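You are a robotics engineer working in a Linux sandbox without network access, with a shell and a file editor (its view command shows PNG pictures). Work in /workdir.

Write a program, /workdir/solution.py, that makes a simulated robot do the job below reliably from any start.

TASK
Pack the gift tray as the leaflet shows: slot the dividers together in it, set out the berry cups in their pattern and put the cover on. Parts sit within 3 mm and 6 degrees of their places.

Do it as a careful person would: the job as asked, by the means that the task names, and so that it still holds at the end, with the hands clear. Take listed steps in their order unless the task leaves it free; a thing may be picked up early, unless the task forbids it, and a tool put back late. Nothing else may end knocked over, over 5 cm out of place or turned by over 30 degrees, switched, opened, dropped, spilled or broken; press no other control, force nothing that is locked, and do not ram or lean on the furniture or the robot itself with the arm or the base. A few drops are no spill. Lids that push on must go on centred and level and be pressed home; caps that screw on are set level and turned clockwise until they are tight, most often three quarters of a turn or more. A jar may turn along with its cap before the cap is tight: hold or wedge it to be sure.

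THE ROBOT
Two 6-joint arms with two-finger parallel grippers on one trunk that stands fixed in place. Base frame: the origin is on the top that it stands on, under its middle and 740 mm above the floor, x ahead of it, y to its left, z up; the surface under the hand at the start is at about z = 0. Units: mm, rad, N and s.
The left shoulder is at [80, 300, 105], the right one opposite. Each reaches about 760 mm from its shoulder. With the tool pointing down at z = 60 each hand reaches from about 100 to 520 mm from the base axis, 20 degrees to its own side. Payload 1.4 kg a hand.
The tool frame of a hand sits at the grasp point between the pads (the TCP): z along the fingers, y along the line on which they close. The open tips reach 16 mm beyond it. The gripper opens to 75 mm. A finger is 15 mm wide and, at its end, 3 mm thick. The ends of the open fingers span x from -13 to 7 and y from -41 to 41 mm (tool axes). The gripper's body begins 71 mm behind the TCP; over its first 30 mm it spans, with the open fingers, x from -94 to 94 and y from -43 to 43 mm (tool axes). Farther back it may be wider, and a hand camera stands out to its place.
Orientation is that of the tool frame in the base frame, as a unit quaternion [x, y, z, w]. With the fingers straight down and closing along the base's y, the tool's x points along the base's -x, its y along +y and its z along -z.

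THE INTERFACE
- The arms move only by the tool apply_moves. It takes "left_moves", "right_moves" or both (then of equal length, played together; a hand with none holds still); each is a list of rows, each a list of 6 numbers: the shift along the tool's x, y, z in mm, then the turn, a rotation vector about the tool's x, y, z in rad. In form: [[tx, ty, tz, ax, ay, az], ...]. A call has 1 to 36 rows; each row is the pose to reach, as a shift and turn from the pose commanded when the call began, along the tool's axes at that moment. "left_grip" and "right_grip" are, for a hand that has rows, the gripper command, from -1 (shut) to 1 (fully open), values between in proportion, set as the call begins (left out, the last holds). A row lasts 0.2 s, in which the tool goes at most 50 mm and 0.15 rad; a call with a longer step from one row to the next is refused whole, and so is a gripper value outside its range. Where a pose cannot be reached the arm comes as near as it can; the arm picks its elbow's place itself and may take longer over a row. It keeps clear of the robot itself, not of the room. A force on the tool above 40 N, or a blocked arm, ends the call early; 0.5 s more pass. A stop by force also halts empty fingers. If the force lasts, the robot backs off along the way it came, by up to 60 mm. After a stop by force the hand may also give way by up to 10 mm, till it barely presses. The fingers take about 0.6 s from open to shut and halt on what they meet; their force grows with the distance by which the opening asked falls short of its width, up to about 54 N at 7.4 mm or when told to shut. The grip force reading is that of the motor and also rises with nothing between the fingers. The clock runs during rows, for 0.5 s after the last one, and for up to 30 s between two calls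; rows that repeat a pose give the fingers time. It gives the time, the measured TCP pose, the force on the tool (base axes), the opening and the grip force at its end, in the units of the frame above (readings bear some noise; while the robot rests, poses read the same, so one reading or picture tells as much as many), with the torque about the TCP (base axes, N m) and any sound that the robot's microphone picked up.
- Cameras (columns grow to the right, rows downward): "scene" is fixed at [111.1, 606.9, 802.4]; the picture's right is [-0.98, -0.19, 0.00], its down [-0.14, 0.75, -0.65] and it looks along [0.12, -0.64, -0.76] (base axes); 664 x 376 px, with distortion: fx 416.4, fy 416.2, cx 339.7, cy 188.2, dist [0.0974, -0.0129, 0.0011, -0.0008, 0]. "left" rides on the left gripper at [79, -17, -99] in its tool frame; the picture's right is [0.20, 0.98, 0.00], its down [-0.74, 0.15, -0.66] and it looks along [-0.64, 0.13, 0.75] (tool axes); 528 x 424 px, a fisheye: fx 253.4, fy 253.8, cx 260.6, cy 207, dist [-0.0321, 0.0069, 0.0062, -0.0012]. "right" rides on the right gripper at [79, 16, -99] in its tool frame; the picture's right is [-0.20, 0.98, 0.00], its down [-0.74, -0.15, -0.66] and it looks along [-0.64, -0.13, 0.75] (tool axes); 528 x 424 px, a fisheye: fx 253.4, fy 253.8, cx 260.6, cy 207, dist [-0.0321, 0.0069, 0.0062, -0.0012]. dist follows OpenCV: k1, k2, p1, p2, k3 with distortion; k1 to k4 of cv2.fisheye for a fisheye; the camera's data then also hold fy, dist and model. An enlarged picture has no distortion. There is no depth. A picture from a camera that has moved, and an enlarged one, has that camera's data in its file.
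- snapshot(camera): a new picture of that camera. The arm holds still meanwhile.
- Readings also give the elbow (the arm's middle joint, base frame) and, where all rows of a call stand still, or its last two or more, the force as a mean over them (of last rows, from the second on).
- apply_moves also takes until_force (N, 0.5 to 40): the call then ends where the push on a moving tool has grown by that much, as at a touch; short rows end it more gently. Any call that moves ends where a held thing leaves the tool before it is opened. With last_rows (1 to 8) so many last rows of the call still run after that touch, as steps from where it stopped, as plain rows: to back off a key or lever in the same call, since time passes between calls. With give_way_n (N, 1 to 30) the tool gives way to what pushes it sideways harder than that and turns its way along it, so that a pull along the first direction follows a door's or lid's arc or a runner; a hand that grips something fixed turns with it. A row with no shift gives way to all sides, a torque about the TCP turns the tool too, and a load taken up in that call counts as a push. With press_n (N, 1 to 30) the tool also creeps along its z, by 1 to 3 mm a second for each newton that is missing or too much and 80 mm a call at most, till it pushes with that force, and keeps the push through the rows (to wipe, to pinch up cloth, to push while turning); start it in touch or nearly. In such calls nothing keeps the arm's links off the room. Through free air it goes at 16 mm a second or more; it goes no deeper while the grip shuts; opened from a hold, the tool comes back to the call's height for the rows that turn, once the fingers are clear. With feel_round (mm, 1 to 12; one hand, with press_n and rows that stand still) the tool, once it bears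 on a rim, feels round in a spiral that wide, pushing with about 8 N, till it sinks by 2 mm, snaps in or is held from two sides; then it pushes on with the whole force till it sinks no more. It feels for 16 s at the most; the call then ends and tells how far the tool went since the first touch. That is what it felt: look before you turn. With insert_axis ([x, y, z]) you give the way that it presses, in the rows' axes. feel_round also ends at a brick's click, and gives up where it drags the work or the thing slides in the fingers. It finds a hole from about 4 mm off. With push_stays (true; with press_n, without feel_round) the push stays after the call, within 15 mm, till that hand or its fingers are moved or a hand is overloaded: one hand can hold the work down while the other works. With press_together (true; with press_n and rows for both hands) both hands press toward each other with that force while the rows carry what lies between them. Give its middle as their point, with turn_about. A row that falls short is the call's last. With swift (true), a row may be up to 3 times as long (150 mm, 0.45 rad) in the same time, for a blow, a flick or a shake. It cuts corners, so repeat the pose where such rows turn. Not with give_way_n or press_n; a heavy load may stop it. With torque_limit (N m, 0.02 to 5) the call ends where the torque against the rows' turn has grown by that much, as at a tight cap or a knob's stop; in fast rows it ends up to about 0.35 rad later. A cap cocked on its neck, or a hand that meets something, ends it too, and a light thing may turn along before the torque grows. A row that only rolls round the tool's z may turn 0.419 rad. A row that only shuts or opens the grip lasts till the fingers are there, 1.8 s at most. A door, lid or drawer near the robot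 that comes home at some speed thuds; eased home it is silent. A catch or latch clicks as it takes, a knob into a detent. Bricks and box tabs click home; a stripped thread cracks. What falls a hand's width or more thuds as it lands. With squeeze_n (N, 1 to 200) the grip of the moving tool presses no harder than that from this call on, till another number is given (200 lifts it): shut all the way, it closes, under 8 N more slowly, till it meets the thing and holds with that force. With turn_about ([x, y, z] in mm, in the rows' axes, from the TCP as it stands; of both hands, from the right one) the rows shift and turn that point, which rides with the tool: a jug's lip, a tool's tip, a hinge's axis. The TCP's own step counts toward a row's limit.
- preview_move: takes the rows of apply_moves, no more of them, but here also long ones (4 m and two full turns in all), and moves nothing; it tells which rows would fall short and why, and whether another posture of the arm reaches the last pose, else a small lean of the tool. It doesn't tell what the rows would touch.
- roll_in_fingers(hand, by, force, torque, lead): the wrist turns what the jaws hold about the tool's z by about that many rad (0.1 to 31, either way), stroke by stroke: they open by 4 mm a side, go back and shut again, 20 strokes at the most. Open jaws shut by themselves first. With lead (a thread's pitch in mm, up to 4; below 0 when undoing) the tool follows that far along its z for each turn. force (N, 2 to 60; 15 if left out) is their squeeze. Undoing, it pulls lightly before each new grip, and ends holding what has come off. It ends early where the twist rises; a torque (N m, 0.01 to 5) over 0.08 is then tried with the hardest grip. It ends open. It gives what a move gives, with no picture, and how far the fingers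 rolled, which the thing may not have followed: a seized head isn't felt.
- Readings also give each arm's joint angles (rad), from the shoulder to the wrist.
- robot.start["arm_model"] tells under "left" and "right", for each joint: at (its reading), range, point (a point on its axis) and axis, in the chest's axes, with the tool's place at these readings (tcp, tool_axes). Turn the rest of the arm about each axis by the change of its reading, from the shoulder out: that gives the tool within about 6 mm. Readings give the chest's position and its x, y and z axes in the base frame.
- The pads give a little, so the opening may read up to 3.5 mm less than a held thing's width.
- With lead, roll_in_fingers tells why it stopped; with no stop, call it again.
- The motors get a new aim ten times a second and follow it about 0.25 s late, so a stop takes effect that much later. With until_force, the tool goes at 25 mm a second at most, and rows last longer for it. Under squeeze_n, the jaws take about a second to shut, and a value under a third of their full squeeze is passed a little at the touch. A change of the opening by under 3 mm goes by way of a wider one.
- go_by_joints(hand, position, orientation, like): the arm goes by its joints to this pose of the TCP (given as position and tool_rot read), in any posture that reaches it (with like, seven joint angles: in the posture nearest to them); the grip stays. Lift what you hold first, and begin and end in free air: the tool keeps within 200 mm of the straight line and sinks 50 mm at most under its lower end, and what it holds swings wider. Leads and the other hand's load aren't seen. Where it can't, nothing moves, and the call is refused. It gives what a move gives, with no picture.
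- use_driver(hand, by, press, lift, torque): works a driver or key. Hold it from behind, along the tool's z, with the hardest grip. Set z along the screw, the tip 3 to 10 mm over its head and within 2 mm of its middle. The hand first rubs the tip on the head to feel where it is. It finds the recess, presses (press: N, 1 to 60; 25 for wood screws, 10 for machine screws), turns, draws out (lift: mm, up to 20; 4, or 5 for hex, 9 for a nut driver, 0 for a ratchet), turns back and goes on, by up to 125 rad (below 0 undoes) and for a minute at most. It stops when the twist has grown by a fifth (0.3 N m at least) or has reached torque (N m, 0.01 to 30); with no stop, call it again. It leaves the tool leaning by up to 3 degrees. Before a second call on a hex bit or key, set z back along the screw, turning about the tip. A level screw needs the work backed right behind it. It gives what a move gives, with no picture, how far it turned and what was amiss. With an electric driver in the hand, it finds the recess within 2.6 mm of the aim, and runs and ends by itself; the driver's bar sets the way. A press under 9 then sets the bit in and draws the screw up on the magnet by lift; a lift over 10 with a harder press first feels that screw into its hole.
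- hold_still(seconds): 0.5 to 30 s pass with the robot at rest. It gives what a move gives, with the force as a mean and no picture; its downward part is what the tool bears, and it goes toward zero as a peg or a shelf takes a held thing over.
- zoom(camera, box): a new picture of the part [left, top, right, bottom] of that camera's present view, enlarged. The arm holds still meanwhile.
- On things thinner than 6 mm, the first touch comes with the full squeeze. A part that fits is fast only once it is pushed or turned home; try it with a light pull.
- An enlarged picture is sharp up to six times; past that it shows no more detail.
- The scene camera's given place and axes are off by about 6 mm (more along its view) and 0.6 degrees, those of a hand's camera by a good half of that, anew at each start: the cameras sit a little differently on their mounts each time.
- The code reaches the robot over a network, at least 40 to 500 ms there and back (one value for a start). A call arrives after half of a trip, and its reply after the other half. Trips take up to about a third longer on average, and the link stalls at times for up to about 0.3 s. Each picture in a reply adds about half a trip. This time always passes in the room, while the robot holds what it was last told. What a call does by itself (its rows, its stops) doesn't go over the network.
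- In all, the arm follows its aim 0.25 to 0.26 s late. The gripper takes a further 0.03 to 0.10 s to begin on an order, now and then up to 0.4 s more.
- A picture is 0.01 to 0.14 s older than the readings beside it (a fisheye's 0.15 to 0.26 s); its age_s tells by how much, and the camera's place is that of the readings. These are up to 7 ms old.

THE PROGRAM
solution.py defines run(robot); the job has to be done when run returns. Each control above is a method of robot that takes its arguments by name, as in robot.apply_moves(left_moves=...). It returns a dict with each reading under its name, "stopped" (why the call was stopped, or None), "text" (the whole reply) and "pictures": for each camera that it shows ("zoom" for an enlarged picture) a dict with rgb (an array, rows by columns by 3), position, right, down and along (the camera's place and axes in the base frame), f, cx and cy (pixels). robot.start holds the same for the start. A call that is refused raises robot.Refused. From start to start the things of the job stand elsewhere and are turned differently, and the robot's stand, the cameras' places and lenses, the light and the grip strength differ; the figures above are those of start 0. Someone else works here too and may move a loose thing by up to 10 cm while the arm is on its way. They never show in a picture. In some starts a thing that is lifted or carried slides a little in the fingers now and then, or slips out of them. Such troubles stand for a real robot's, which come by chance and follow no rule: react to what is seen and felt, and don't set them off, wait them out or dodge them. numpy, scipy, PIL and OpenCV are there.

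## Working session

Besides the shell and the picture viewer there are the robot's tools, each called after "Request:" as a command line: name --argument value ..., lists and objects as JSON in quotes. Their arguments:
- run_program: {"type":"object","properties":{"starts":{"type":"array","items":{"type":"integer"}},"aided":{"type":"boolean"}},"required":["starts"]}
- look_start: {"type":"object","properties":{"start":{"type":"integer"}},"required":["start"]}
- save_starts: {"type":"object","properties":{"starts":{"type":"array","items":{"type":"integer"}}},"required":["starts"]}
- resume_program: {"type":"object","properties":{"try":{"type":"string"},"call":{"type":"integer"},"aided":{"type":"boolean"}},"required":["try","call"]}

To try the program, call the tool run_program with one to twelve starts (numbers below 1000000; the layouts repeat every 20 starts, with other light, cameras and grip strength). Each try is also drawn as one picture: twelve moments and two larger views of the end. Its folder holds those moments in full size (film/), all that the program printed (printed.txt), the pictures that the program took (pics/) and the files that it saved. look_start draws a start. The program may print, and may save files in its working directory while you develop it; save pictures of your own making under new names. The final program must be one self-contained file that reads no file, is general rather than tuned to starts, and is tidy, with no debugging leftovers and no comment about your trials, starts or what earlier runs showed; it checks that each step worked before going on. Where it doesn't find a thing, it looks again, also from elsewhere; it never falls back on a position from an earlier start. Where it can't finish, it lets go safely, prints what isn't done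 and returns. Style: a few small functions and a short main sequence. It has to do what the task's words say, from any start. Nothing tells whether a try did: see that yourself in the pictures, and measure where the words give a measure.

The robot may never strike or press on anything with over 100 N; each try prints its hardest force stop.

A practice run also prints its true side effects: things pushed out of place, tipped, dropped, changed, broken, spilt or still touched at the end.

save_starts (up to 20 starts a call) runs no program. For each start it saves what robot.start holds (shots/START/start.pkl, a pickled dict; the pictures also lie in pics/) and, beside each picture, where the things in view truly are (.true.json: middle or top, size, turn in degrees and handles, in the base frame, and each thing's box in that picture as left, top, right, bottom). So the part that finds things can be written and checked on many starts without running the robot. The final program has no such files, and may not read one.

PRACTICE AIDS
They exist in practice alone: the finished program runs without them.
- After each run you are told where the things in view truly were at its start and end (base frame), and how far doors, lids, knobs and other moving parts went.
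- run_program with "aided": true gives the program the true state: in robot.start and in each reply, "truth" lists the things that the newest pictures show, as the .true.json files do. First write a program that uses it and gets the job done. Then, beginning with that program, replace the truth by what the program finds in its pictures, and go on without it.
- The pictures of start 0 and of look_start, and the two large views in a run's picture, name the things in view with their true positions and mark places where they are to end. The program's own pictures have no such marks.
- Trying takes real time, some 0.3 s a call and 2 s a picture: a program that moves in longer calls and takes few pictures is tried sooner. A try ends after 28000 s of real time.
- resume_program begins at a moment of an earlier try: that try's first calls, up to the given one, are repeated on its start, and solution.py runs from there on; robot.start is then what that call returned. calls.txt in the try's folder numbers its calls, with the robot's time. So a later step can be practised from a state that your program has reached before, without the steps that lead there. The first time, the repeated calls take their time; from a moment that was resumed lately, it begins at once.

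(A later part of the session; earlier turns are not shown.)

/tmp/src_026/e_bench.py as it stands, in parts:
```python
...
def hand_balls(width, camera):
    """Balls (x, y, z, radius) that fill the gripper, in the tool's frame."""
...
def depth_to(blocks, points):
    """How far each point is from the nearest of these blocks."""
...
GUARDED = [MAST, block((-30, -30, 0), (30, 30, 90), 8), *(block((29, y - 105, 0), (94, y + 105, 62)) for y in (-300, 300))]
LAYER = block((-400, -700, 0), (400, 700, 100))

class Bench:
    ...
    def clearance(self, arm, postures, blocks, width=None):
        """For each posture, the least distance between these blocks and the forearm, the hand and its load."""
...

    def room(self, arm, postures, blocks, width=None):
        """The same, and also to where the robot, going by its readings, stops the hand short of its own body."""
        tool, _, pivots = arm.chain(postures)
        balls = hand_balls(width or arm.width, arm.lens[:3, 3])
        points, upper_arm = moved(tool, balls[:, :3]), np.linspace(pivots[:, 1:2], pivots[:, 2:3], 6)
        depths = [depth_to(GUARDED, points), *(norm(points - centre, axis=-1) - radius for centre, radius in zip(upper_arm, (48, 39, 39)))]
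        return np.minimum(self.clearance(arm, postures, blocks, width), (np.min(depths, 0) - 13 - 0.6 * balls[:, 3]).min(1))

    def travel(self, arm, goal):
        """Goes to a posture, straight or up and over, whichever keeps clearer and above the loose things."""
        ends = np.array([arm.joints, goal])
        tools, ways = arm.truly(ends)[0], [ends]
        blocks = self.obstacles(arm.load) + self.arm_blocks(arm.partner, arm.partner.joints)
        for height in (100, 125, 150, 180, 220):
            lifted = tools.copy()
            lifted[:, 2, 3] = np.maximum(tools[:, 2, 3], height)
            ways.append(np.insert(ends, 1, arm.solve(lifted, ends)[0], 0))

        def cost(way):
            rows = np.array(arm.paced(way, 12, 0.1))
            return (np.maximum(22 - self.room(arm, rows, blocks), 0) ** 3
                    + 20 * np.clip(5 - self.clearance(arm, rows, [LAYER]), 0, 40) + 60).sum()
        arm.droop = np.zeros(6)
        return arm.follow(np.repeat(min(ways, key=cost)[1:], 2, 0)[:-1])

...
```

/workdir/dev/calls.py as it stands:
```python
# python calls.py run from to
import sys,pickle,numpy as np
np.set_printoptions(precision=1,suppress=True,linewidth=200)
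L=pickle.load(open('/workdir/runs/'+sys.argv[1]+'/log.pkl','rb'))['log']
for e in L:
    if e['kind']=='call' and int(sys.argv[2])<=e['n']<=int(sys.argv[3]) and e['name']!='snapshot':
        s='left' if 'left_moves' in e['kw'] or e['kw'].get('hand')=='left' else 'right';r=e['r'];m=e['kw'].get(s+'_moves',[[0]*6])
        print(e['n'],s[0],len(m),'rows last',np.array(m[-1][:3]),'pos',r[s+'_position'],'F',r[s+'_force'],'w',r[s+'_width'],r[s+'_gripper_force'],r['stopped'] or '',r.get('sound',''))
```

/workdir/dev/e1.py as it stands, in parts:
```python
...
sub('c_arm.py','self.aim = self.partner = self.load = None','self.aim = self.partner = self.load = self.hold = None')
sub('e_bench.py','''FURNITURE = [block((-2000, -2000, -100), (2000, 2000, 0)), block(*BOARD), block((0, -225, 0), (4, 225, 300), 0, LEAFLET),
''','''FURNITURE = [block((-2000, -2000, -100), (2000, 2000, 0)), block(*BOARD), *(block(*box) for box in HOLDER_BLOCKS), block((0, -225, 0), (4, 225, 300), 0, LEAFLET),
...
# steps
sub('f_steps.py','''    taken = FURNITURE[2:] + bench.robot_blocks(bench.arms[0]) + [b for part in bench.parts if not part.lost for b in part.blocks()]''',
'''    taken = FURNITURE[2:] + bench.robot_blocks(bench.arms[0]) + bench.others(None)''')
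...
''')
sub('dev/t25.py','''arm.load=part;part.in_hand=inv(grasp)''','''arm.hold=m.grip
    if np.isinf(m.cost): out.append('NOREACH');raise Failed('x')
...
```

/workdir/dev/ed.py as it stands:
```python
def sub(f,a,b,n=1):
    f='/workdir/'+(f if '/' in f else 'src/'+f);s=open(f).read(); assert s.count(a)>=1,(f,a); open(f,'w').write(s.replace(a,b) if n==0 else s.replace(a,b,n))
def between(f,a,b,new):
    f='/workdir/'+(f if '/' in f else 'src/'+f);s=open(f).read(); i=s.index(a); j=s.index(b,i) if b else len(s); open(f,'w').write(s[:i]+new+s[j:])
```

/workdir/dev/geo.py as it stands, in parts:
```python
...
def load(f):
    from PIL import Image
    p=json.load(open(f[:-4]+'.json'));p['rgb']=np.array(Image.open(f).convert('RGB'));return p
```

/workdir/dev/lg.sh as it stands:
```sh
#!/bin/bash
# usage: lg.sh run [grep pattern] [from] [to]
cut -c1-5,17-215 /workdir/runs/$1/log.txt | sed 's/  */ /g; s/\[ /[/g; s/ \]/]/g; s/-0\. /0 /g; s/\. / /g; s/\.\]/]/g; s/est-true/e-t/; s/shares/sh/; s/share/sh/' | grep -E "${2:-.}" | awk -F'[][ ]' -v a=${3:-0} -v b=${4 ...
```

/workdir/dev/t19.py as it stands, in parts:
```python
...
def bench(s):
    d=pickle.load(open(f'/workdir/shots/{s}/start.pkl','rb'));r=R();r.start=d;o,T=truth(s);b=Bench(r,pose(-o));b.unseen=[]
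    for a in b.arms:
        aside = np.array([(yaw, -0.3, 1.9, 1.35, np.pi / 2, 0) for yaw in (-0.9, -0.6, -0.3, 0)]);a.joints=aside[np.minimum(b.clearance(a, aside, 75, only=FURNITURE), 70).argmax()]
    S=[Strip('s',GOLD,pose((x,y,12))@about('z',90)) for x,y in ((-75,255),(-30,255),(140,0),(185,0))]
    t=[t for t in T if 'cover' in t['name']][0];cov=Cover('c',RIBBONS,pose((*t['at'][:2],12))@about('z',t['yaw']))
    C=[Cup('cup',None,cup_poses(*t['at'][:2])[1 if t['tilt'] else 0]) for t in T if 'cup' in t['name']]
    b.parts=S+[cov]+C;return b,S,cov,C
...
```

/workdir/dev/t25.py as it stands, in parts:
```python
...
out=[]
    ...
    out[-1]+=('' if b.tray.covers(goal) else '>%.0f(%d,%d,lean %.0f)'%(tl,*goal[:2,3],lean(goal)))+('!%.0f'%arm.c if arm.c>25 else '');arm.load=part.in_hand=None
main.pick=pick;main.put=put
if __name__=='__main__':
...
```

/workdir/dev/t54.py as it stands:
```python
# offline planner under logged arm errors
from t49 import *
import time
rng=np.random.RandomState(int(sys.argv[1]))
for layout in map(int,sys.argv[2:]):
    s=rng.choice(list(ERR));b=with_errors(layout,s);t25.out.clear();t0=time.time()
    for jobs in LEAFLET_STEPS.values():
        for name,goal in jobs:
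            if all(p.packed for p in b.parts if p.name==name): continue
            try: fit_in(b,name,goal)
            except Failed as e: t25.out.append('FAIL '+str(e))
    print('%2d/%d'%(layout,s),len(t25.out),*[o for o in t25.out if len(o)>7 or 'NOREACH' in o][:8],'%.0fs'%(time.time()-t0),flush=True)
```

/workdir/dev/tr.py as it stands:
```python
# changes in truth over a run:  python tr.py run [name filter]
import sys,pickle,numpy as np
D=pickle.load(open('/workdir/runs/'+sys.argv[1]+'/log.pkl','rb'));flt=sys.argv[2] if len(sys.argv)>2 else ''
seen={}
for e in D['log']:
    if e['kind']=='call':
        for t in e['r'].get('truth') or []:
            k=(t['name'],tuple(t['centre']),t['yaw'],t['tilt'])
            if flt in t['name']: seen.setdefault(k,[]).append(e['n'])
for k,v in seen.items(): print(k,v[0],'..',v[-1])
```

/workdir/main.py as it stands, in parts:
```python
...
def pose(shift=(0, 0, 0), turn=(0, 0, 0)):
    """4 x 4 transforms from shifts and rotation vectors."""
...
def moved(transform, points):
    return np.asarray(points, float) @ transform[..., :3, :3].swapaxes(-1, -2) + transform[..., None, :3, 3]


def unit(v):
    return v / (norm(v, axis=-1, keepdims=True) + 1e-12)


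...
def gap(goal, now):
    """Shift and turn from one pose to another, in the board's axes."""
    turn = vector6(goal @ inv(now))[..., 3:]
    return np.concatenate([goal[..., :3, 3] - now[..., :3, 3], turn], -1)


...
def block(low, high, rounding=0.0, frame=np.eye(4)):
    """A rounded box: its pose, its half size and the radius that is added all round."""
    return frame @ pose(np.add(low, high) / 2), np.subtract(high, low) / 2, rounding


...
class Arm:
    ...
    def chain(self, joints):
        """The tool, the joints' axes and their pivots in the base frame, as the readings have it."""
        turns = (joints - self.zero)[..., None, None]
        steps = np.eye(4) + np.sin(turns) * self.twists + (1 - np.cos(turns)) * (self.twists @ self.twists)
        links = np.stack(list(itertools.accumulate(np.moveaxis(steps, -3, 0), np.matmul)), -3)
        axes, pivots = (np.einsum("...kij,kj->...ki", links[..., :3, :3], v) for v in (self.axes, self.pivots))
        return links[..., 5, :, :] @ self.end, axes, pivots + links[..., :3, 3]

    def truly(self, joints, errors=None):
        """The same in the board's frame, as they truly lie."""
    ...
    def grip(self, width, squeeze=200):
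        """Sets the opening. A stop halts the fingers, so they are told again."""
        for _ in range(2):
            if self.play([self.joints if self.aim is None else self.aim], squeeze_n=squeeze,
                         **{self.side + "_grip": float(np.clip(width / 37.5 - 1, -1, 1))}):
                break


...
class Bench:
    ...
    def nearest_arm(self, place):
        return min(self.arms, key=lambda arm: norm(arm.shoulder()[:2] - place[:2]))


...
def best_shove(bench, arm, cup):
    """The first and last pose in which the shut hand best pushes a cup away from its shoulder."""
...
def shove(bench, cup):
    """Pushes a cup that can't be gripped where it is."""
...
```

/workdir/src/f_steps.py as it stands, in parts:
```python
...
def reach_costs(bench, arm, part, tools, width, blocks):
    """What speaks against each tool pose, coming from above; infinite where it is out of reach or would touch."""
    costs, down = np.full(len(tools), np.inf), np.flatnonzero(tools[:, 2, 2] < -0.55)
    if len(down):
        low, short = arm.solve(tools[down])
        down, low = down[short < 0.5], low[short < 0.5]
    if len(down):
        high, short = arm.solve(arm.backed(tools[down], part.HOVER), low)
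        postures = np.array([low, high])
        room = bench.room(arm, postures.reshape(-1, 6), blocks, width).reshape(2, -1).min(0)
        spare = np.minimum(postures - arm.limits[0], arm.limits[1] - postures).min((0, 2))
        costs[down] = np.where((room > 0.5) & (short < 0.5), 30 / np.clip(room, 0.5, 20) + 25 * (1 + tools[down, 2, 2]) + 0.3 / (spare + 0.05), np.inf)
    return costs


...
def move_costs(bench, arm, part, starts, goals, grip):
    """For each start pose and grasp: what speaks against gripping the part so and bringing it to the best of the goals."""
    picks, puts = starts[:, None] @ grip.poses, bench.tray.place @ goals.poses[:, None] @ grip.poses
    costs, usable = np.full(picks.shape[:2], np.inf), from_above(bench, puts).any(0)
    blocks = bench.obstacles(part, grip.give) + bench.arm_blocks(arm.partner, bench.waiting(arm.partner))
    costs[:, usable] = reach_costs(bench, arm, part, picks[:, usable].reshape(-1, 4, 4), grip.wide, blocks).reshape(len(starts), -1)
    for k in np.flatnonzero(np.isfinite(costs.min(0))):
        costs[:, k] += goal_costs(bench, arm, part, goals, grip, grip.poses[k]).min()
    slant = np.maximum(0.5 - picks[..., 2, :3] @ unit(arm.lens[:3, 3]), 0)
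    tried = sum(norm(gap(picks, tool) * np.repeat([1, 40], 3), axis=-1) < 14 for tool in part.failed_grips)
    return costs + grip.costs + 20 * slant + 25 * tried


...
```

View /workdir/m.png

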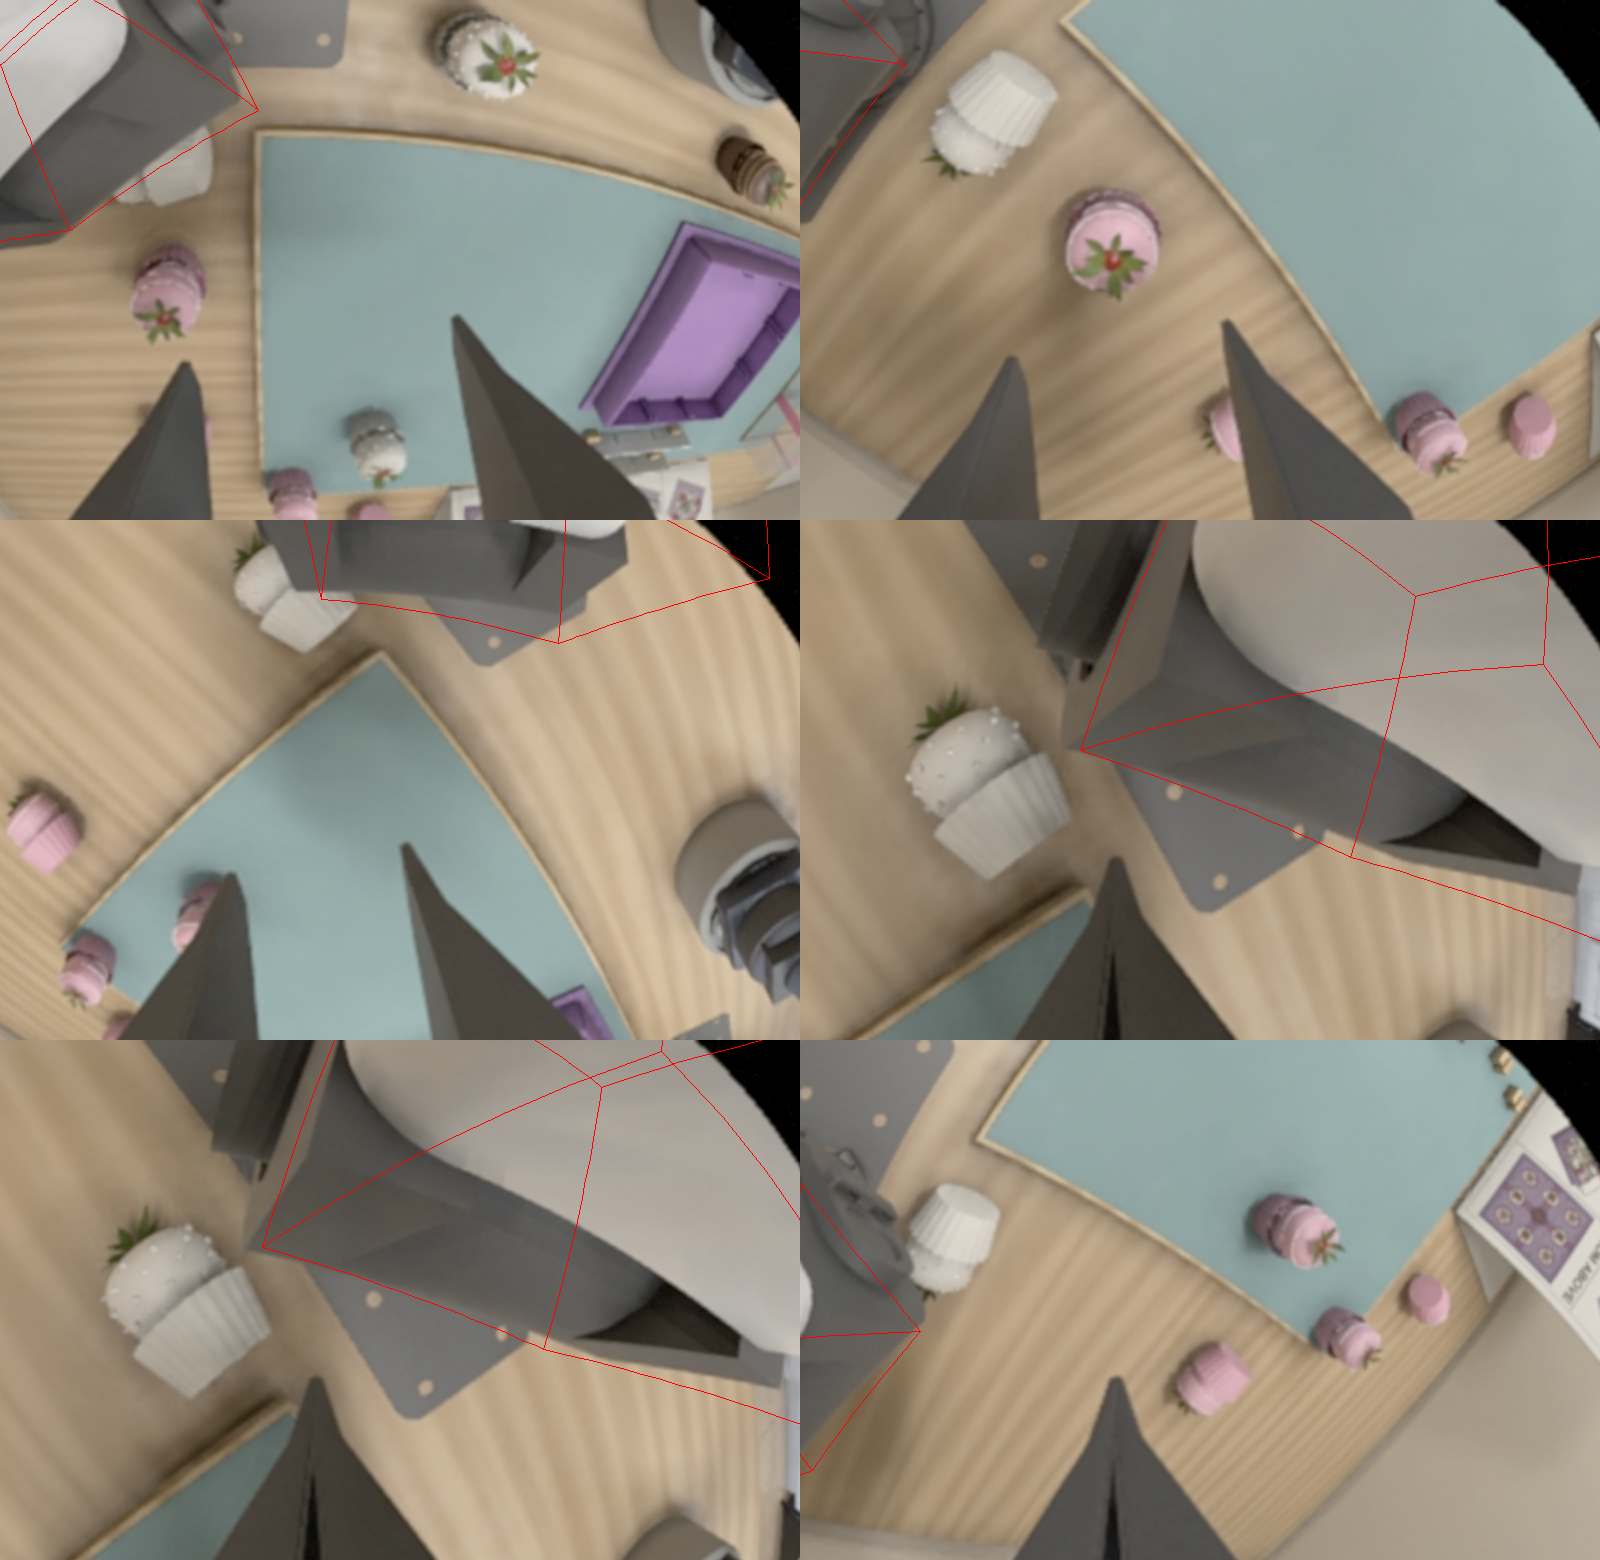

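```bash
cd /workdir/dev; python - <<'E'
from ed import *
between('e_bench.py','    def room(self','    def travel(self','''    def room(self, arm, postures, blocks, width=None):
        """The same, and also to the arm's own shoulder and to where the robot, going by its readings, stops the hand short of its body."""
        balls = hand_balls(width or arm.width, arm.lens[:3, 3])
        tool, axes, pivots = arm.truly(postures)
        along = unit(pivots[:, 2] - pivots[:, 1])
        housed = (moved(tool, balls[:, :3]) - pivots[:, 1:2]) @ np.stack([np.cross(axes[:, 1], along), axes[:, 1], along], -1)
        tool, _, pivots = arm.chain(postures)
        points, upper_arm = moved(tool, balls[:, :3]), np.linspace(pivots[:, 1:2], pivots[:, 2:3], 6)
        guard = np.min([depth_to(GUARDED, points), *(norm(points - centre, axis=-1) - radius for centre, radius in zip(upper_arm, (48, 39, 39)))], 0)
        own = np.minimum(depth_to([HOUSING], housed) - balls[:, 3], guard - 13 - 0.6 * balls[:, 3])
        return np.minimum(self.clearance(arm, postures, blocks, width), own.min(1))

''')
sub('e_bench.py','LAYER = block','HOUSING = block((-30, -36, -25), (47, 36, 50), 4)\nLAYER = block')
sub('f_steps.py','''    tried = sum(norm(gap(picks, tool) * np.repeat([1, 40], 3), axis=-1) < 14 for tool in part.failed_grips)
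    return costs + grip.costs + 20 * slant + 25 * tried
''','''    return costs + grip.costs + 20 * slant
''')
sub('f_steps.py','''    costs, down = np.full(len(tools), np.inf), np.flatnonzero(tools[:, 2, 2] < -0.55)
''','''    costs, down = np.full(len(tools), np.inf), np.flatnonzero(tools[:, 2, 2] < -0.55)
''')
sub('f_steps.py','''0.3 / (spare + 0.05), np.inf)
    return costs
''','''0.3 / (spare + 0.05), np.inf)
    return costs + sum(25 * (norm(gap(tools, tool) * np.repeat([1, 40], 3), axis=-1) < 14) for tool in part.failed_grips)
''')
E
python mk.py; python - <<'E'
from t49 import *
b=t25.bench(8)
for a in b.arms: print(a.axes[1])
E
python t60.py 8; python t56.py 2>&1 | head -3; cat t56.py
```

```text
[0.01 1.   0.  ]
[-0.01  1.    0.  ]
21 grip inf right way -60 tilt 25 room [ 5. 14.] then 5 5.7s
22 grip inf right way -60 tilt 35 room [ 5. 14.] then 10 4.6s
24 grip inf right way -60 tilt 35 room [ 6. 11.] then 11 4.3s
26 grip 54 right way -60 tilt 25 room [ 6. 14.] then 5 5.3s
27 grip inf right way -60 tilt 25 room [ 5. 13.] then 7 4.9s
31 grip inf right way -60 tilt 35 room [ 6. 14.] then 5 5.5s
25 grip inf right way -60 tilt 35 room [ 4. 14.] then 9 5.0s
33 grip 26 right way -60 tilt 25 room [ 6. 13.] then 7 4.8s
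34 grip 45 right way -60 tilt 25 room [ 6. 13.] then 5 5.4s
40 grip inf right way -60 tilt 25 room [ 6. 14.] then 6 5.9s
42 grip 68 right way -60 tilt 35 room [ 5. 14.] then 9 4.9s
44 grip inf right way -60 tilt 35 room [ 3. 13.] then 15 3.3s
48 grip inf right way -60 tilt 25 room [ 6. 14.] then 7 6.0s
51 grip inf right way -60 tilt 25 room [ 4. 14.] then 5 5.6s
52 grip 69 right way -60 tilt 25 room [ 5. 10.] then 10 4.9s
54 grip inf right way -75 tilt 25 room [ 3. 13.] then 8 5.6s
55 grip inf right way -60 tilt 35 room [ 4. 14.] then 12 4.2s
56 grip inf right way -60 tilt 25 room [ 5. 14.] then 7 5.0s
58 grip inf right way -60 tilt 25 room [ 6. 14.] then 5 5.6s
# where did the guard stop the arm in real runs?
from view import *
import types,re
def blocked(run):
    D=pickle.load(open('/workdir/runs/'+run+'/log.pkl','rb'));txt=open('/workdir/runs/'+run+'/log.txt').read()
    ns={int(m[1]):(m[2],int(m[3]),float(m[4])) for m in re.finditer(r"\[ *(\d+) .*?(left|right) hand out of reach.*?\(row (\d+): the arm would meet the robot's body; short by ([\d.]+)",txt)}
    st=pickle.load(open('/workdir/shots/1/start.pkl','rb'));out=[]
    for e in D['log']:
        if e['kind']=='call' and e['n'] in ns:
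            side,row,short=ns[e['n']];r=e['r']
            out.append((e['n'],side,np.array(r[side+'_joint angles'])[JOINTS],r[side+'_width'],short,len(e['kw'][side+'_moves']),row))
    return out
st=pickle.load(open('/workdir/shots/1/start.pkl','rb'));ARM={s:Arm(types.SimpleNamespace(start=st),s,np.eye(4)) for s in SIDES}
def parts(arm,q,w):
    tool,_,piv=arm.chain(q);b=hand_balls(w,arm.lens[:3,3]);P=moved(tool,b[:,:3]);up=np.linspace(piv[1],piv[2],6)
    d={'box':depth_to(GUARDED[2:],P)-b[:,3],'sh':norm(P-up[0],axis=1)-48-b[:,3],'up':np.min([norm(P-c,axis=1) for c in up[1:3]],0)-39-b[:,3]}
    return d,P,b,tool
if __name__=='__main__':
  for run in sys.argv[1:]:
    for n,side,q,w,short,rows,row in blocked(run):
        d,P,b,tool=parts(ARM[side],q,w)
        print(run[4:],n,'w%.0f short %.0f'%(w,short),q.round(2),tool[:3,3].round(),*['%s %.0f %s@%s'%(k,v.min(),b[v.argmin(),:3].round().astype(int).tolist(),P[v.argmin()].round().astype(int).tolist()) for k,v in d.items() if k!='up' or v.min()<20])
```

```bash
cd /workdir/dev; python - <<'E'
from ed import *
sub('dev/t25.py','main.pick=pick;','''def shove(b,cup):
    s,e=best_shove(b,b.nearest_arm(cup.place[:3,3]),cup);d=unit((e-s)[:3,3]);cup.place=pose(45*d)@cup.place;out.append('SHOVE%.0f   '%np.degrees(np.arctan2(d[1],d[0])))
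main.shove=shove;main.search=lambda b:[setattr(p,'lost',False) for p in b.parts]
main.pick=pick;''')
E
(python t54.py 1 2 12 18 8 2 12 18 8 > /tmp/a.txt &  python t54.py 2 2 12 18 3 4 10 11 13 14 15 > /tmp/b.txt; wait); cat /tmp/a.txt /tmp/b.txt
```

```text
 2/31 16 wcR-17>10(-146,-124,lean 100) wcR40>50(-165,-45,lean 10) 26s
12/44 17 wcR30>30(-30,-180,lean 0) *wcL-15>0(-53,450,lean 100) wcL40>50(-30,405,lean 10) 29s
18/48 18 dcR10>10(-75,-225,lean 0) pcR-15>0(-29,-293,lean 100)!26 pcR40>50(-30,-180,lean 10) pcR-10>10(-30,-180,lean 0) pcR30>50(-30,-225,lean 20) 32s
 8/34 19 wcR-18>10(-93,-235,lean 100) wcL40>50(-30,-180,lean 10) wcR-40>50(15,-225,lean 10)!31 *pcR30>0(78,-235,lean 100)!61 pcR40>50(-30,-180,lean 10) 34s
 2/40 16 wcR-17>10(-146,-124,lean 100) wcR40>50(-165,-135,lean 10) 23s
12/44 17 wcR30>30(-30,-180,lean 0) *wcL-15>0(-53,450,lean 100) wcL40>50(-30,405,lean 10) 26s
18/31 18 dcR10>10(-75,-225,lean 0) *pcL-18>10(-53,-225,lean 100) pcL40>50(-75,-180,lean 10) pcR-10>10(15,-180,lean 0) pcR30>50(15,-225,lean 20) 33s
 8/54 22 wcR-18>10(-93,-235,lean 100) wcL40>50(-30,-180,lean 10) wcR-40>50(15,-225,lean 10)!32 NOREACH NOREACH SHOVE-75    *pcR25>12(4,-206,lean 100)!25 pcR40>50(-30,-180,lean 10) 56s
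 2/34 16 wcR-17>10(-143,45,lean 100) wcL40>50(-165,-45,lean 10) 25s
12/54 16 *wcR-18>10(-29,-203,lean 100) wcR40>50(-30,-180,lean 10) 27s
18/51 18 dcR-10>10(-75,-225,lean 0) *pcL-18>10(-53,-225,lean 100) pcL40>50(-75,-180,lean 10) pcR-10>10(15,-180,lean 0) pcR30>50(15,-225,lean 20) 37s
 3/34 17 wcR-18>10(4,-288,lean 100) wcR40>50(15,-180,lean 10) ccR-30>30(15,-270,lean 0) 24s
 4/44 17 dcR0>0(15,-180,lean 0) wcR-40>50(15,-180,lean 10)!30 pcR-18>50(-30,-225,lean 10) 23s
10/58 16 pcR10>10(70,-288,lean 100) pcR40>50(60,-180,lean 10) 22s
11/44 16 wcR10>10(-85,-251,lean 100) wcR40>50(-75,-180,lean 10) 24s
13/34 15 wcL-30>50(-75,-180,lean 20) 17s
14/33 15 pcR38>40(15,-180,lean 0) 21s
15/24 15 wcL-8>10(-53,-270,lean 100) wcL40>50(-30,-225,lean 10) 25s
```

```bash
cd /workdir/dev; ./lg.sh 026_start107 'found|FIND|PICK|PUT|SHOVE|HANDOVER|DONE|FAILED|NOT HOME|INSPECT|!!|END|cover' 395; python tr.py 026_start107 cover | cut -c1-110
```

```text
[395 INSPECT True
[395 PICK cover [159 331 11 -3 3 -11] 40 goals cost 44 left tilt 26
[398 measure cover True sh 0.86 [163.35 333.56 10.97 3.99 4.57 169.17] e-t [-0.37 -1.27 1.86] tilt 4 yaw 79.0
[400 measure cover True sh 0.84 [162.9 333.3 11.18 4 4.68 169.2] e-t [-0.82 -1.49 2.06] tilt 4 yaw 79.0
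[404 !! apply_moves stopped in row 8 (left hand): the held thing left the tool; the commanded pose is now the measured one []
[406 FAILED the cover is not in the hand
[412 measure cover True sh 0.84 [172.98 338.44 11.19 -2.88 2.45 -10.52] e-t [0.05 -1.54 2.1] tilt 4 yaw 80.0
[412 found all
[412 PICK cover [173 338 11 -3 2 -11] 40 goals cost 44 left tilt 27
[415 measure cover True sh 0.84 [171.2 338.8 11.05 3.89 4.58 169.46] e-t [-1.58 -1.03 1.94] tilt 4 yaw 80.0
[417 measure cover True sh 0.84 [171.52 338.64 10.67 3.82 4.61 169.36] e-t [-1.3 -1.17 1.56] tilt 4 yaw 80.0
[423 PUT cover 40 left tilt 25
[424 !! apply_moves stopped in row 8 (left hand): the held thing left the tool; the commanded pose is now the measured one []
[426 FAILED the cover is not in the hand
[432 measure cover True sh 0.82 [202.2 336.47 11.2 -2.51 2.72 -13.51] e-t [-0.51 -1.86 2.11] tilt 4 yaw 77.0
[432 found all
[432 PICK cover [202 336 11 -3 3 -14] 36 goals cost 44 left tilt 27
[435 measure cover True sh 0.85 [201.95 337.84 10.14 3.94 3.89 166.37] e-t [-0.76 -0.38 1.04] tilt 4 yaw 77.0
[437 measure cover True sh 0.83 [201.71 338.54 10.1 3.95 3.8 166.5] e-t [-1 0.28 1] tilt 4 yaw 77.0
[442 PUT cover 36 left tilt 25
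[458 measure cover True sh 0.90 [104.84 226.06 12.57 0.06 0.07 -179.79] e-t [-0.19 0.02 0.57] tilt 0 yaw 90.0
[458 PICK cover [105 226 13 0 0 -180] 4 goals cost 7 left tilt 15
[461 measure cover True sh 0.86 [105.39 225.86 12.47 0.21 -0.12 -179.98] e-t [0.29 -0.08 0.47] tilt 0 yaw 90.0
[463 measure cover True sh 0.85 [104.91 226.18 12.07 0.1 -0.31 -179.9] e-t [-0.14 0.33 0.07] tilt 0 yaw 90.0
[467 !! apply_moves stopped in row 8 (left hand): the held thing left the tool; the commanded pose is now the measured one []
[469 FAILED the cover is not in the hand
[475 measure cover True sh 0.89 [105.14 222.74 13.13 0.1 -0.18 0.69] e-t [0 -1.34 1.13] tilt 0 yaw 91.0
[475 found all
[475 PICK cover [105 223 13 0 0 1] 4 goals cost 7 left tilt 15
[478 measure cover True sh 0.85 [104.35 223.8 12.64 -0.12 -0.06 0.7] e-t [-0.69 -0.1 0.64] tilt 0 yaw 91.0
[480 measure cover True sh 0.85 [104.27 223.78 12.29 -0.14 0.02 0.69] e-t [-0.72 -0.12 0.29] tilt 0 yaw 91.0
[485 PUT cover 4 left tilt 14
[497 measure cover True sh 0.83 [-0.92 0.18 17.22 -0.23 -0.15 -0.39] e-t [-0.04 -0.65 0.22] tilt 0 yaw 90.0
[497 DONE cover [0 0] 0.19
[501 measure cover True sh 0.59 [-0.22 0.53 17.79 -0.09 -0.01 -0.21] e-t [0.77 -0.4 0.79] tilt 0 yaw 90.0
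[501 measure cover True sh 0.86 [-0.99 1.99 17.6 0.14 -0.11 -0.32] e-t [-0.07 0.88 0.6] tilt 0 yaw 90.0
[501 INSPECT True
[502 END cpu 46 {'in go_by_joints': 2, 'in apply_moves': 577, 'in snapshot': 174}
('gift cover', (456.0, 516.0, 53.0), 80.0, 4) 1 .. 36
('gift cover', (456.0, 516.0, 53.0), 79.0, 4) 37 .. 311
('gift cover', (456.0, 517.0, 53.0), 79.0, 4) 312 .. 402
('gift cover', (456.0, 517.0, 53.0), 80.0, 4) 403 .. 403
('gift cover', (465.0, 522.0, 53.0), 80.0, 4) 404 .. 421
('gift cover', (461.0, 520.0, 106.0), 80.0, 5) 422 .. 423
('gift cover', (495.0, 520.0, 53.0), 77.0, 4) 424 .. 439
('gift cover', (495.0, 521.0, 53.0), 77.0, 4) 440 .. 440
('gift cover', (491.0, 519.0, 106.0), 77.0, 5) 441 .. 442
('gift cover', (388.0, 405.0, 105.0), 90.0, 2) 443 .. 443
('gift cover', (390.0, 405.0, 108.0), 90.0, 2) 444 .. 444
('gift cover', (391.0, 404.0, 108.0), 90.0, 2) 445 .. 445
('gift cover', (395.0, 406.0, 112.0), 90.0, 1) 446 .. 447
('gift cover', (393.0, 405.0, 87.0), 90.0, 1) 448 .. 448
('gift cover', (395.0, 406.0, 87.0), 90.0, 1) 449 .. 449
('gift cover', (395.0, 406.0, 88.0), 90.0, 0) 450 .. 451
('gift cover', (393.0, 405.0, 60.0), 90.0, 1) 452 .. 452
('gift cover', (395.0, 406.0, 61.0), 90.0, 0) 453 .. 454
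('gift cover', (395.0, 406.0, 56.0), 90.0, 0) 455 .. 466
('gift cover', (395.0, 404.0, 56.0), 91.0, 0) 467 .. 483
('gift cover', (393.0, 403.0, 108.0), 91.0, 1) 484 .. 485
('gift cover', (286.0, 183.0, 114.0), 90.0, 1) 486 .. 486
('gift cover', (287.0, 182.0, 115.0), 90.0, 1) 487 .. 488
('gift cover', (288.0, 181.0, 93.0), 90.0, 1) 489 .. 489
('gift cover', (289.0, 181.0, 94.0), 90.0, 0) 490 .. 491
('gift cover', (289.0, 181.0, 66.0), 90.0, 0) 492 .. 493
('gift cover', (289.0, 181.0, 61.0), 90.0, 0) 494 .. 502
```

```bash
cd /workdir/dev; ./lg.sh 026_start100 'found|FIND|PICK|SHOVE|HANDOVER|FAILED|NOT HOME|INSPECT|!!|END| False' | cut -c1-170
```

```text
[28 found [('cover', [111, 255], 0), ('dark c', [190, -281], 100), ('white ', [130, -147], 0), ('pink c', [-134, -207], 0), ('white ', [-152, -50], 0), ('pink c', [20, -1
[28 PICK gold divider [-30 255 12 0 0 90] 2 goals cost 17 left tilt 11
[60 PICK gold divider [-75 255 12 0 0 90] 2 goals cost 17 left tilt 0
[91 INSPECT True
[91 PICK white divider [140 0 12 0 0 90] 2 goals cost 20 right tilt 11
[127 PICK white divider [185 0 12 0 0 90] 2 goals cost 24 right tilt 22
[160 INSPECT True
[160 PICK dark cup [190 -281 36 -46 92 39] 192 goals cost 95 right tilt 18
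[163 FAILED something has been moved
[163 PICK dark cup [187 -272 36 -28 96 2] 192 goals cost 95 right tilt 20
[168 FAILED something has been moved
[168 PICK dark cup [199 -266 36 -3 100 2] 192 goals cost 94 right tilt 25
[171 measure dark cup False sh 0.50 score 0.31 [199.06 -265.73 35.78 10.45 99.64 13.21] e-t [22.66 1.57 -5.51] tilt 0 yaw -167.0
[171 FAILED something has been moved
[177 found all
[177 PICK dark cup [202 -266 12 0 0 0] 24 goals cost 11 right tilt 10
[195 PICK dark cup [0 -3 17 0 0 45] 24 goals cost 21 left tilt 10
[217 PICK dark cup [2 -2 17 0 0 -45] 24 goals cost 19 left tilt 10
[238 PICK white cup [-152 -50 0 0 0 0] 24 goals cost 9 left tilt 0
[257 PICK white cup [-90 -391 0 0 0 0] 24 goals cost 10 right tilt 10
[280 PICK white cup [88 -389 0 0 0 0] 24 goals cost 9 right tilt 0
[301 PICK white cup [130 -146 12 0 0 -0] 24 goals cost 10 right tilt 10
[323 PICK pink cup [66 -253 12 0 0 -0] 24 goals cost 11 right tilt 20
[346 PICK pink cup [21 -165 12 0 0 -0] 24 goals cost 9 right tilt 10
[367 PICK pink cup [141 -243 12 0 0 0] 24 goals cost 10 right tilt 10
[390 PICK pink cup [-133 -206 0 0 0 -0] 24 goals cost 10 right tilt 0
[412 INSPECT True
[412 PICK cover [99 247 -1 -7 -2 9] 4 goals cost 7 left tilt 14
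[416 FAILED something has been moved
[416 PICK cover [110 255 13 0 0 180] 4 goals cost 7 left tilt 15
[446 INSPECT True
[447 END cpu 47 {'in go_by_joints': 1, 'in apply_moves': 546, 'in snapshot': 171}
```

```bash
cd /workdir/dev; grep -c "cover is not in the hand" ../runs/0{19,2[2-6]}_*/log.txt | grep -v ':0'; grep -h "not in the hand" ../runs/02[3-6]_*/log.txt | sed 's/.*FAILED //' | sort | uniq -c; python calls.py 026_start107 401 406;  python calls.py 026_start107 418 426; python calls.py 026_start107 438 443;python calls.py 026_start107 464 469; python calls.py 026_start107 481 487; python - <<'E'
import pickle,glob,numpy as np
for f in sorted(glob.glob('/workdir/runs/02[56]_*/log.pkl')):
    L=pickle.load(open(f,'rb'))['log'];out=[]
    for i,e in enumerate(L):
        if e['kind']=='call' and e['kw'].get('squeeze_n')==30:
            s='left' if 'left_moves' in e['kw'] else 'right';nx=[x for x in L[i:i+4] if x['kind']=='call' and s+'_width' in x['r']][:2]
            out.append([(x['r'][s+'_width'],x['r'][s+'_gripper_force']) for x in nx])
    print(f.split('/')[3],*out)
E
```

```text
../runs/023_start56/log.txt:1
../runs/026_start107/log.txt:3
      4 the cover is not in the hand
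      1 the dark cup is not in the hand
      4 the pink cup is not in the hand
      3 the white cup is not in the hand
401 l 4 rows last [ 6.9 -0.6 13.6] pos [454.6, 518.2, 111.8] F [-1.3, -1.1, -0.8] w 59.5 0.0  
402 l 4 rows last [ 8.   0.1 15.4] pos [454.4, 518.0, 94.9] F [0.7, 0.7, -0.5] w 59.5 0.1  
403 l 1 rows last [0. 0. 0.] pos [454.3, 518.2, 95.0] F [1.2, 0.8, 0.8] w 38.6 27.5  
404 l 8 rows last [-27.1  -0.1 -51.3] pos [455.2, 518.7, 147.4] F [0.3, 1.1, 0.2] w 9.2 0.1 stopped in row 8 (left hand): the held thing left the tool; the commanded pose is now the measured one 
405 l 1 rows last [0 0 0] pos [455.2, 518.8, 147.6] F [-1.5, -0.9, 0.4] w 0.1 43.2  
406 l 1 rows last [0. 0. 0.] pos [455.2, 518.8, 147.6] F [0.3, -0.8, -0.6] w 55.5 0.1  
418 l 4 rows last [ 6.2  0.6 12.2] pos [461.0, 523.9, 108.6] F [-0.7, -0.3, 0.9] w 59.4 0.0  
419 l 3 rows last [-0.7 -0.3 -0.6] pos [461.8, 524.0, 110.3] F [-0.6, -0.5, -1.3] w 59.4 0.0  
420 l 4 rows last [ 7.5 -0.6 15.1] pos [461.9, 523.9, 93.4] F [0.3, -0.2, 0.4] w 59.4 0.0  
421 l 1 rows last [ 0. -0. -0.] pos [462.6, 523.5, 93.6] F [0.7, 0.6, 1.1] w 38.3 27.3  
422 l 8 rows last [-25.9  -0.7 -50.6] pos [459.9, 521.3, 147.3] F [1.3, 0.7, -1.8] w 38.3 27.5  
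424 l 15 rows last [ 96.2 -87.6 -46.4] pos [445.3, 465.9, 235.0] F [0.0, 0.0, -1.5] w 8.1 0.1 stopped in row 8 (left hand): the held thing left the tool; the commanded pose is now the measured one 
425 l 1 rows last [0 0 0] pos [444.8, 465.8, 235.2] F [0.5, 0.4, 0.2] w 0.0 12.9  
426 l 1 rows last [ 0.  0. -0.] pos [445.0, 465.5, 235.0] F [-0.8, -0.5, -0.8] w 55.8 0.1  
438 l 4 rows last [ 6.4  0.8 12.9] pos [493.6, 522.9, 108.8] F [-0.3, 0.4, -0.3] w 59.5 0.0  
439 l 4 rows last [ 7.3 -0.9 14.2] pos [492.9, 522.7, 92.6] F [1.7, -0.6, -0.2] w 59.5 0.0  
440 l 1 rows last [0. 0. 0.] pos [491.9, 522.2, 92.7] F [-1.6, -1.2, -0.5] w 38.5 27.1  
441 l 8 rows last [-25.1   0.7 -50.7] pos [489.9, 519.9, 146.0] F [-2.3, -0.1, -2.2] w 38.5 27.0  
443 l 13 rows last [117.  -82.6 -58.4] pos [385.6, 403.1, 144.5] F [0.6, 0.4, -0.6] w 38.5 26.6  
464 l 4 rows last [ 3.7  0.3 14.4] pos [392.9, 407.4, 112.0] F [0.0, -0.8, 0.4] w 60.3 0.0  
465 l 4 rows last [ 4.2 -0.3 16.1] pos [394.1, 407.8, 96.2] F [-0.2, -0.3, -0.7] w 60.3 0.1  
466 l 1 rows last [0. 0. 0.] pos [394.1, 407.9, 96.3] F [-0.2, 0.0, 0.2] w 38.7 27.0  
467 l 8 rows last [-15.3   1.5 -54.9] pos [395.3, 406.5, 151.6] F [0.6, 0.6, -0.1] w 9.4 0.1 stopped in row 8 (left hand): the held thing left the tool; the commanded pose is now the measured one 
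468 l 1 rows last [0 0 0] pos [395.2, 406.6, 151.7] F [-0.4, -0.7, 0.0] w 0.2 43.1  
469 l 1 rows last [ 0. -0. -0.] pos [395.3, 406.6, 151.6] F [-0.4, 0.2, 0.5] w 56.0 0.0  
481 l 4 rows last [ 3.8  0.2 14.2] pos [393.8, 405.4, 113.3] F [-1.5, -1.0, -0.3] w 60.3 0.1  
482 l 4 rows last [ 4.7 -0.6 16.5] pos [392.9, 405.5, 95.9] F [-1.2, -0.9, 0.0] w 60.3 0.0  
483 l 1 rows last [-0.  0. -0.] pos [393.0, 405.6, 95.9] F [0.3, -1.1, -0.2] w 38.4 27.1  
484 l 8 rows last [-15.4   1.5 -55.1] pos [392.2, 405.0, 148.4] F [0.8, 0.2, -2.1] w 38.4 26.0  
486 l 18 rows last [ 102.1 -222.9  -38.5] pos [288.0, 181.3, 154.5] F [0.3, -0.4, -1.2] w 38.4 26.8  
487 l 3 rows last [-0.1 -0.4 -0.1] pos [288.8, 180.9, 155.9] F [-0.7, 0.0, -3.2] w 38.4 26.6  
025_start48
025_start52 [(38.4, 26.1), (38.4, 26.4)]
025_start54 [(38.6, 27.7), (38.6, 27.3)] [(38.4, 27.7), (38.4, 27.0)]
025_start58 [(38.5, 29.9), (38.5, 29.3)]
025_start63 [(38.2, 26.6), (38.2, 26.3)] [(38.2, 26.6), (38.2, 27.1)]
025_start68 [(38.2, 25.6), (38.2, 25.6)]
025_start70 [(38.6, 27.8), (38.6, 27.2)]
025_start73 [(38.3, 29.4), (38.3, 29.8)]
025_start77 [(38.3, 28.1), (38.3, 28.3)]
025_start78 [(38.4, 29.4), (38.4, 29.5)]
026_start100 [(38.4, 26.6), (38.4, 26.5)]
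026_start101 [(38.2, 29.1), (38.2, 28.6)]
026_start102 [(38.5, 26.1), (38.5, 26.6)]
026_start105 [(38.7, 28.1), (38.7, 28.1)] [(38.3, 28.2), (38.3, 27.5)]
026_start106 [(38.4, 29.0), (38.4, 29.8)]
026_start107 [(38.6, 27.5), (9.2, 0.1)] [(38.3, 27.3), (38.3, 27.5)] [(38.5, 27.1), (38.5, 27.0)] [(38.7, 27.0), (9.4, 0.1)] [(38.4, 27.1), (38.4, 26.0)]
026_start108
026_start109 [(38.6, 27.6), (38.6, 28.0)]
026_start112 [(38.7, 31.6), (38.1, 30.8)]
026_start116 [(38.5, 27.2), (38.5, 26.9)]
026_start118 [(38.7, 29.2), (38.7, 29.0)]
026_start119 [(38.3, 28.8), (38.3, 29.6)]
```

```bash
cd /workdir/dev; cat x2.py; for r in $(grep -l "cup is not in the hand" ../runs/02[3-6]_*/log.txt | cut -d/ -f3); do echo $r; ./lg.sh $r 'PICK|PUT|FAILED|found|!!' | grep -B2 -A2 "cup is not in the hand" | cut -c1-120; done
```

```text
# experiment: let go of each divider in mid-air once
_put0 = put
def trial(robot):
    rng = np.random.RandomState(int(abs(robot.start['left_position'][0] * 100 + robot.start['right_position'][2] * 1e4)) % 99991)
    def put1(bench, arm, goals):
        part = arm.load
        if hasattr(part, 'dropped') or not isinstance(part, Strip): return _put0(bench, arm, goals)
        part.dropped = True
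        goal = bench.tray.place @ goals.poses[goal_costs(bench, arm, part, goals, arm.hold, inv(part.in_hand)).argmin()]
        u, roll = rng.choice([0.1, 0.3, 0.5, 0.7, 0.9, 1.0]), rng.choice([0, -6, 6, -12, 12])
        d = gap(goal, part.place); at = pose(part.place[:3, 3] * (1, 1, 0) + u * d[:3] * (1, 1, 0) + (0, 0, rng.uniform(55, 85)), (0, 0, u * d[5])) @ pose(turn=vector6(part.place)[3:]) @ about('x', roll)
        say('DROP', part.name, u, roll, v6(at).round())
        bench.travel(arm, arm.solve((at @ inv(part.in_hand))[None], arm.joints)[0][0])
        arm.grip(12)
        arm.hold = Strip.GRIP
        check_grip(arm)
    globals()['put'] = put1
    del LEAFLET_STEPS['berry cups'], LEAFLET_STEPS['cover']
    _run(robot)
023_start42
[354 PICK pink cup [-59 57 17 0 0 45] 24 goals cost 20 left tilt 10
[363 !! apply_moves stopped in row 8 (left hand): the held thing left the tool; the commanded pose is now the measured o
[365 FAILED the pink cup is not in the hand
[371 found all
[371 PICK pink cup [-61 64 17 0 0 0] 24 goals cost 13 left tilt 0
[381 FAILED the pink cup is not in the hand
[387 found all
[387 PICK pink cup [-60 59 17 0 0 -0] 24 goals cost 18 left tilt 10
023_start44
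[183 PUT white cup 24 left tilt 10
[184 !! apply_moves stopped in row 9 (left hand): the held thing left the tool; the commanded pose is now the measured o
[186 FAILED the white cup is not in the hand
[192 found all
[192 PICK white cup [-9 65 17 0 0 0] 24 goals cost 15 left tilt 0
[203 FAILED the white cup is not in the hand
[209 found all
[209 PICK white cup [-7 65 17 0 0 -0] 24 goals cost 15 left tilt 10
025_start52
[243 PUT dark cup 840 right tilt 40
[244 !! apply_moves stopped in row 35 (right hand): the held thing left the tool; the commanded pose is now the measured
[246 FAILED the dark cup is not in the hand
[252 found all
[252 PICK dark cup [-35 -189 12 0 0 -0] 24 goals cost 9 left tilt 10
025_start54
[307 PUT pink cup 24 left tilt 10
[308 !! apply_moves stopped in row 10 (left hand): the held thing left the tool; the commanded pose is now the measured 
[310 FAILED the pink cup is not in the hand
[318 found all
[318 PICK pink cup [20 -282 12 0 0 -0] 24 goals cost 12 left tilt 20
025_start70
[357 PUT pink cup 840 right tilt 40
[358 !! apply_moves stopped in row 21 (right hand): the held thing left the tool; the commanded pose is now the measured
[360 FAILED the pink cup is not in the hand
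[366 found all
[366 PICK pink cup [34 -118 36 8 100 -7] 236 goals cost 87 right tilt 18
025_start78
[182 PUT white cup 24 left tilt 11
[183 !! apply_moves stopped in row 9 (left hand): the held thing left the tool; the commanded pose is now the measured o
[185 FAILED the white cup is not in the hand
[191 found all
[191 PICK white cup [124 -147 12 0 0 0] 24 goals cost 10 left tilt 10
```

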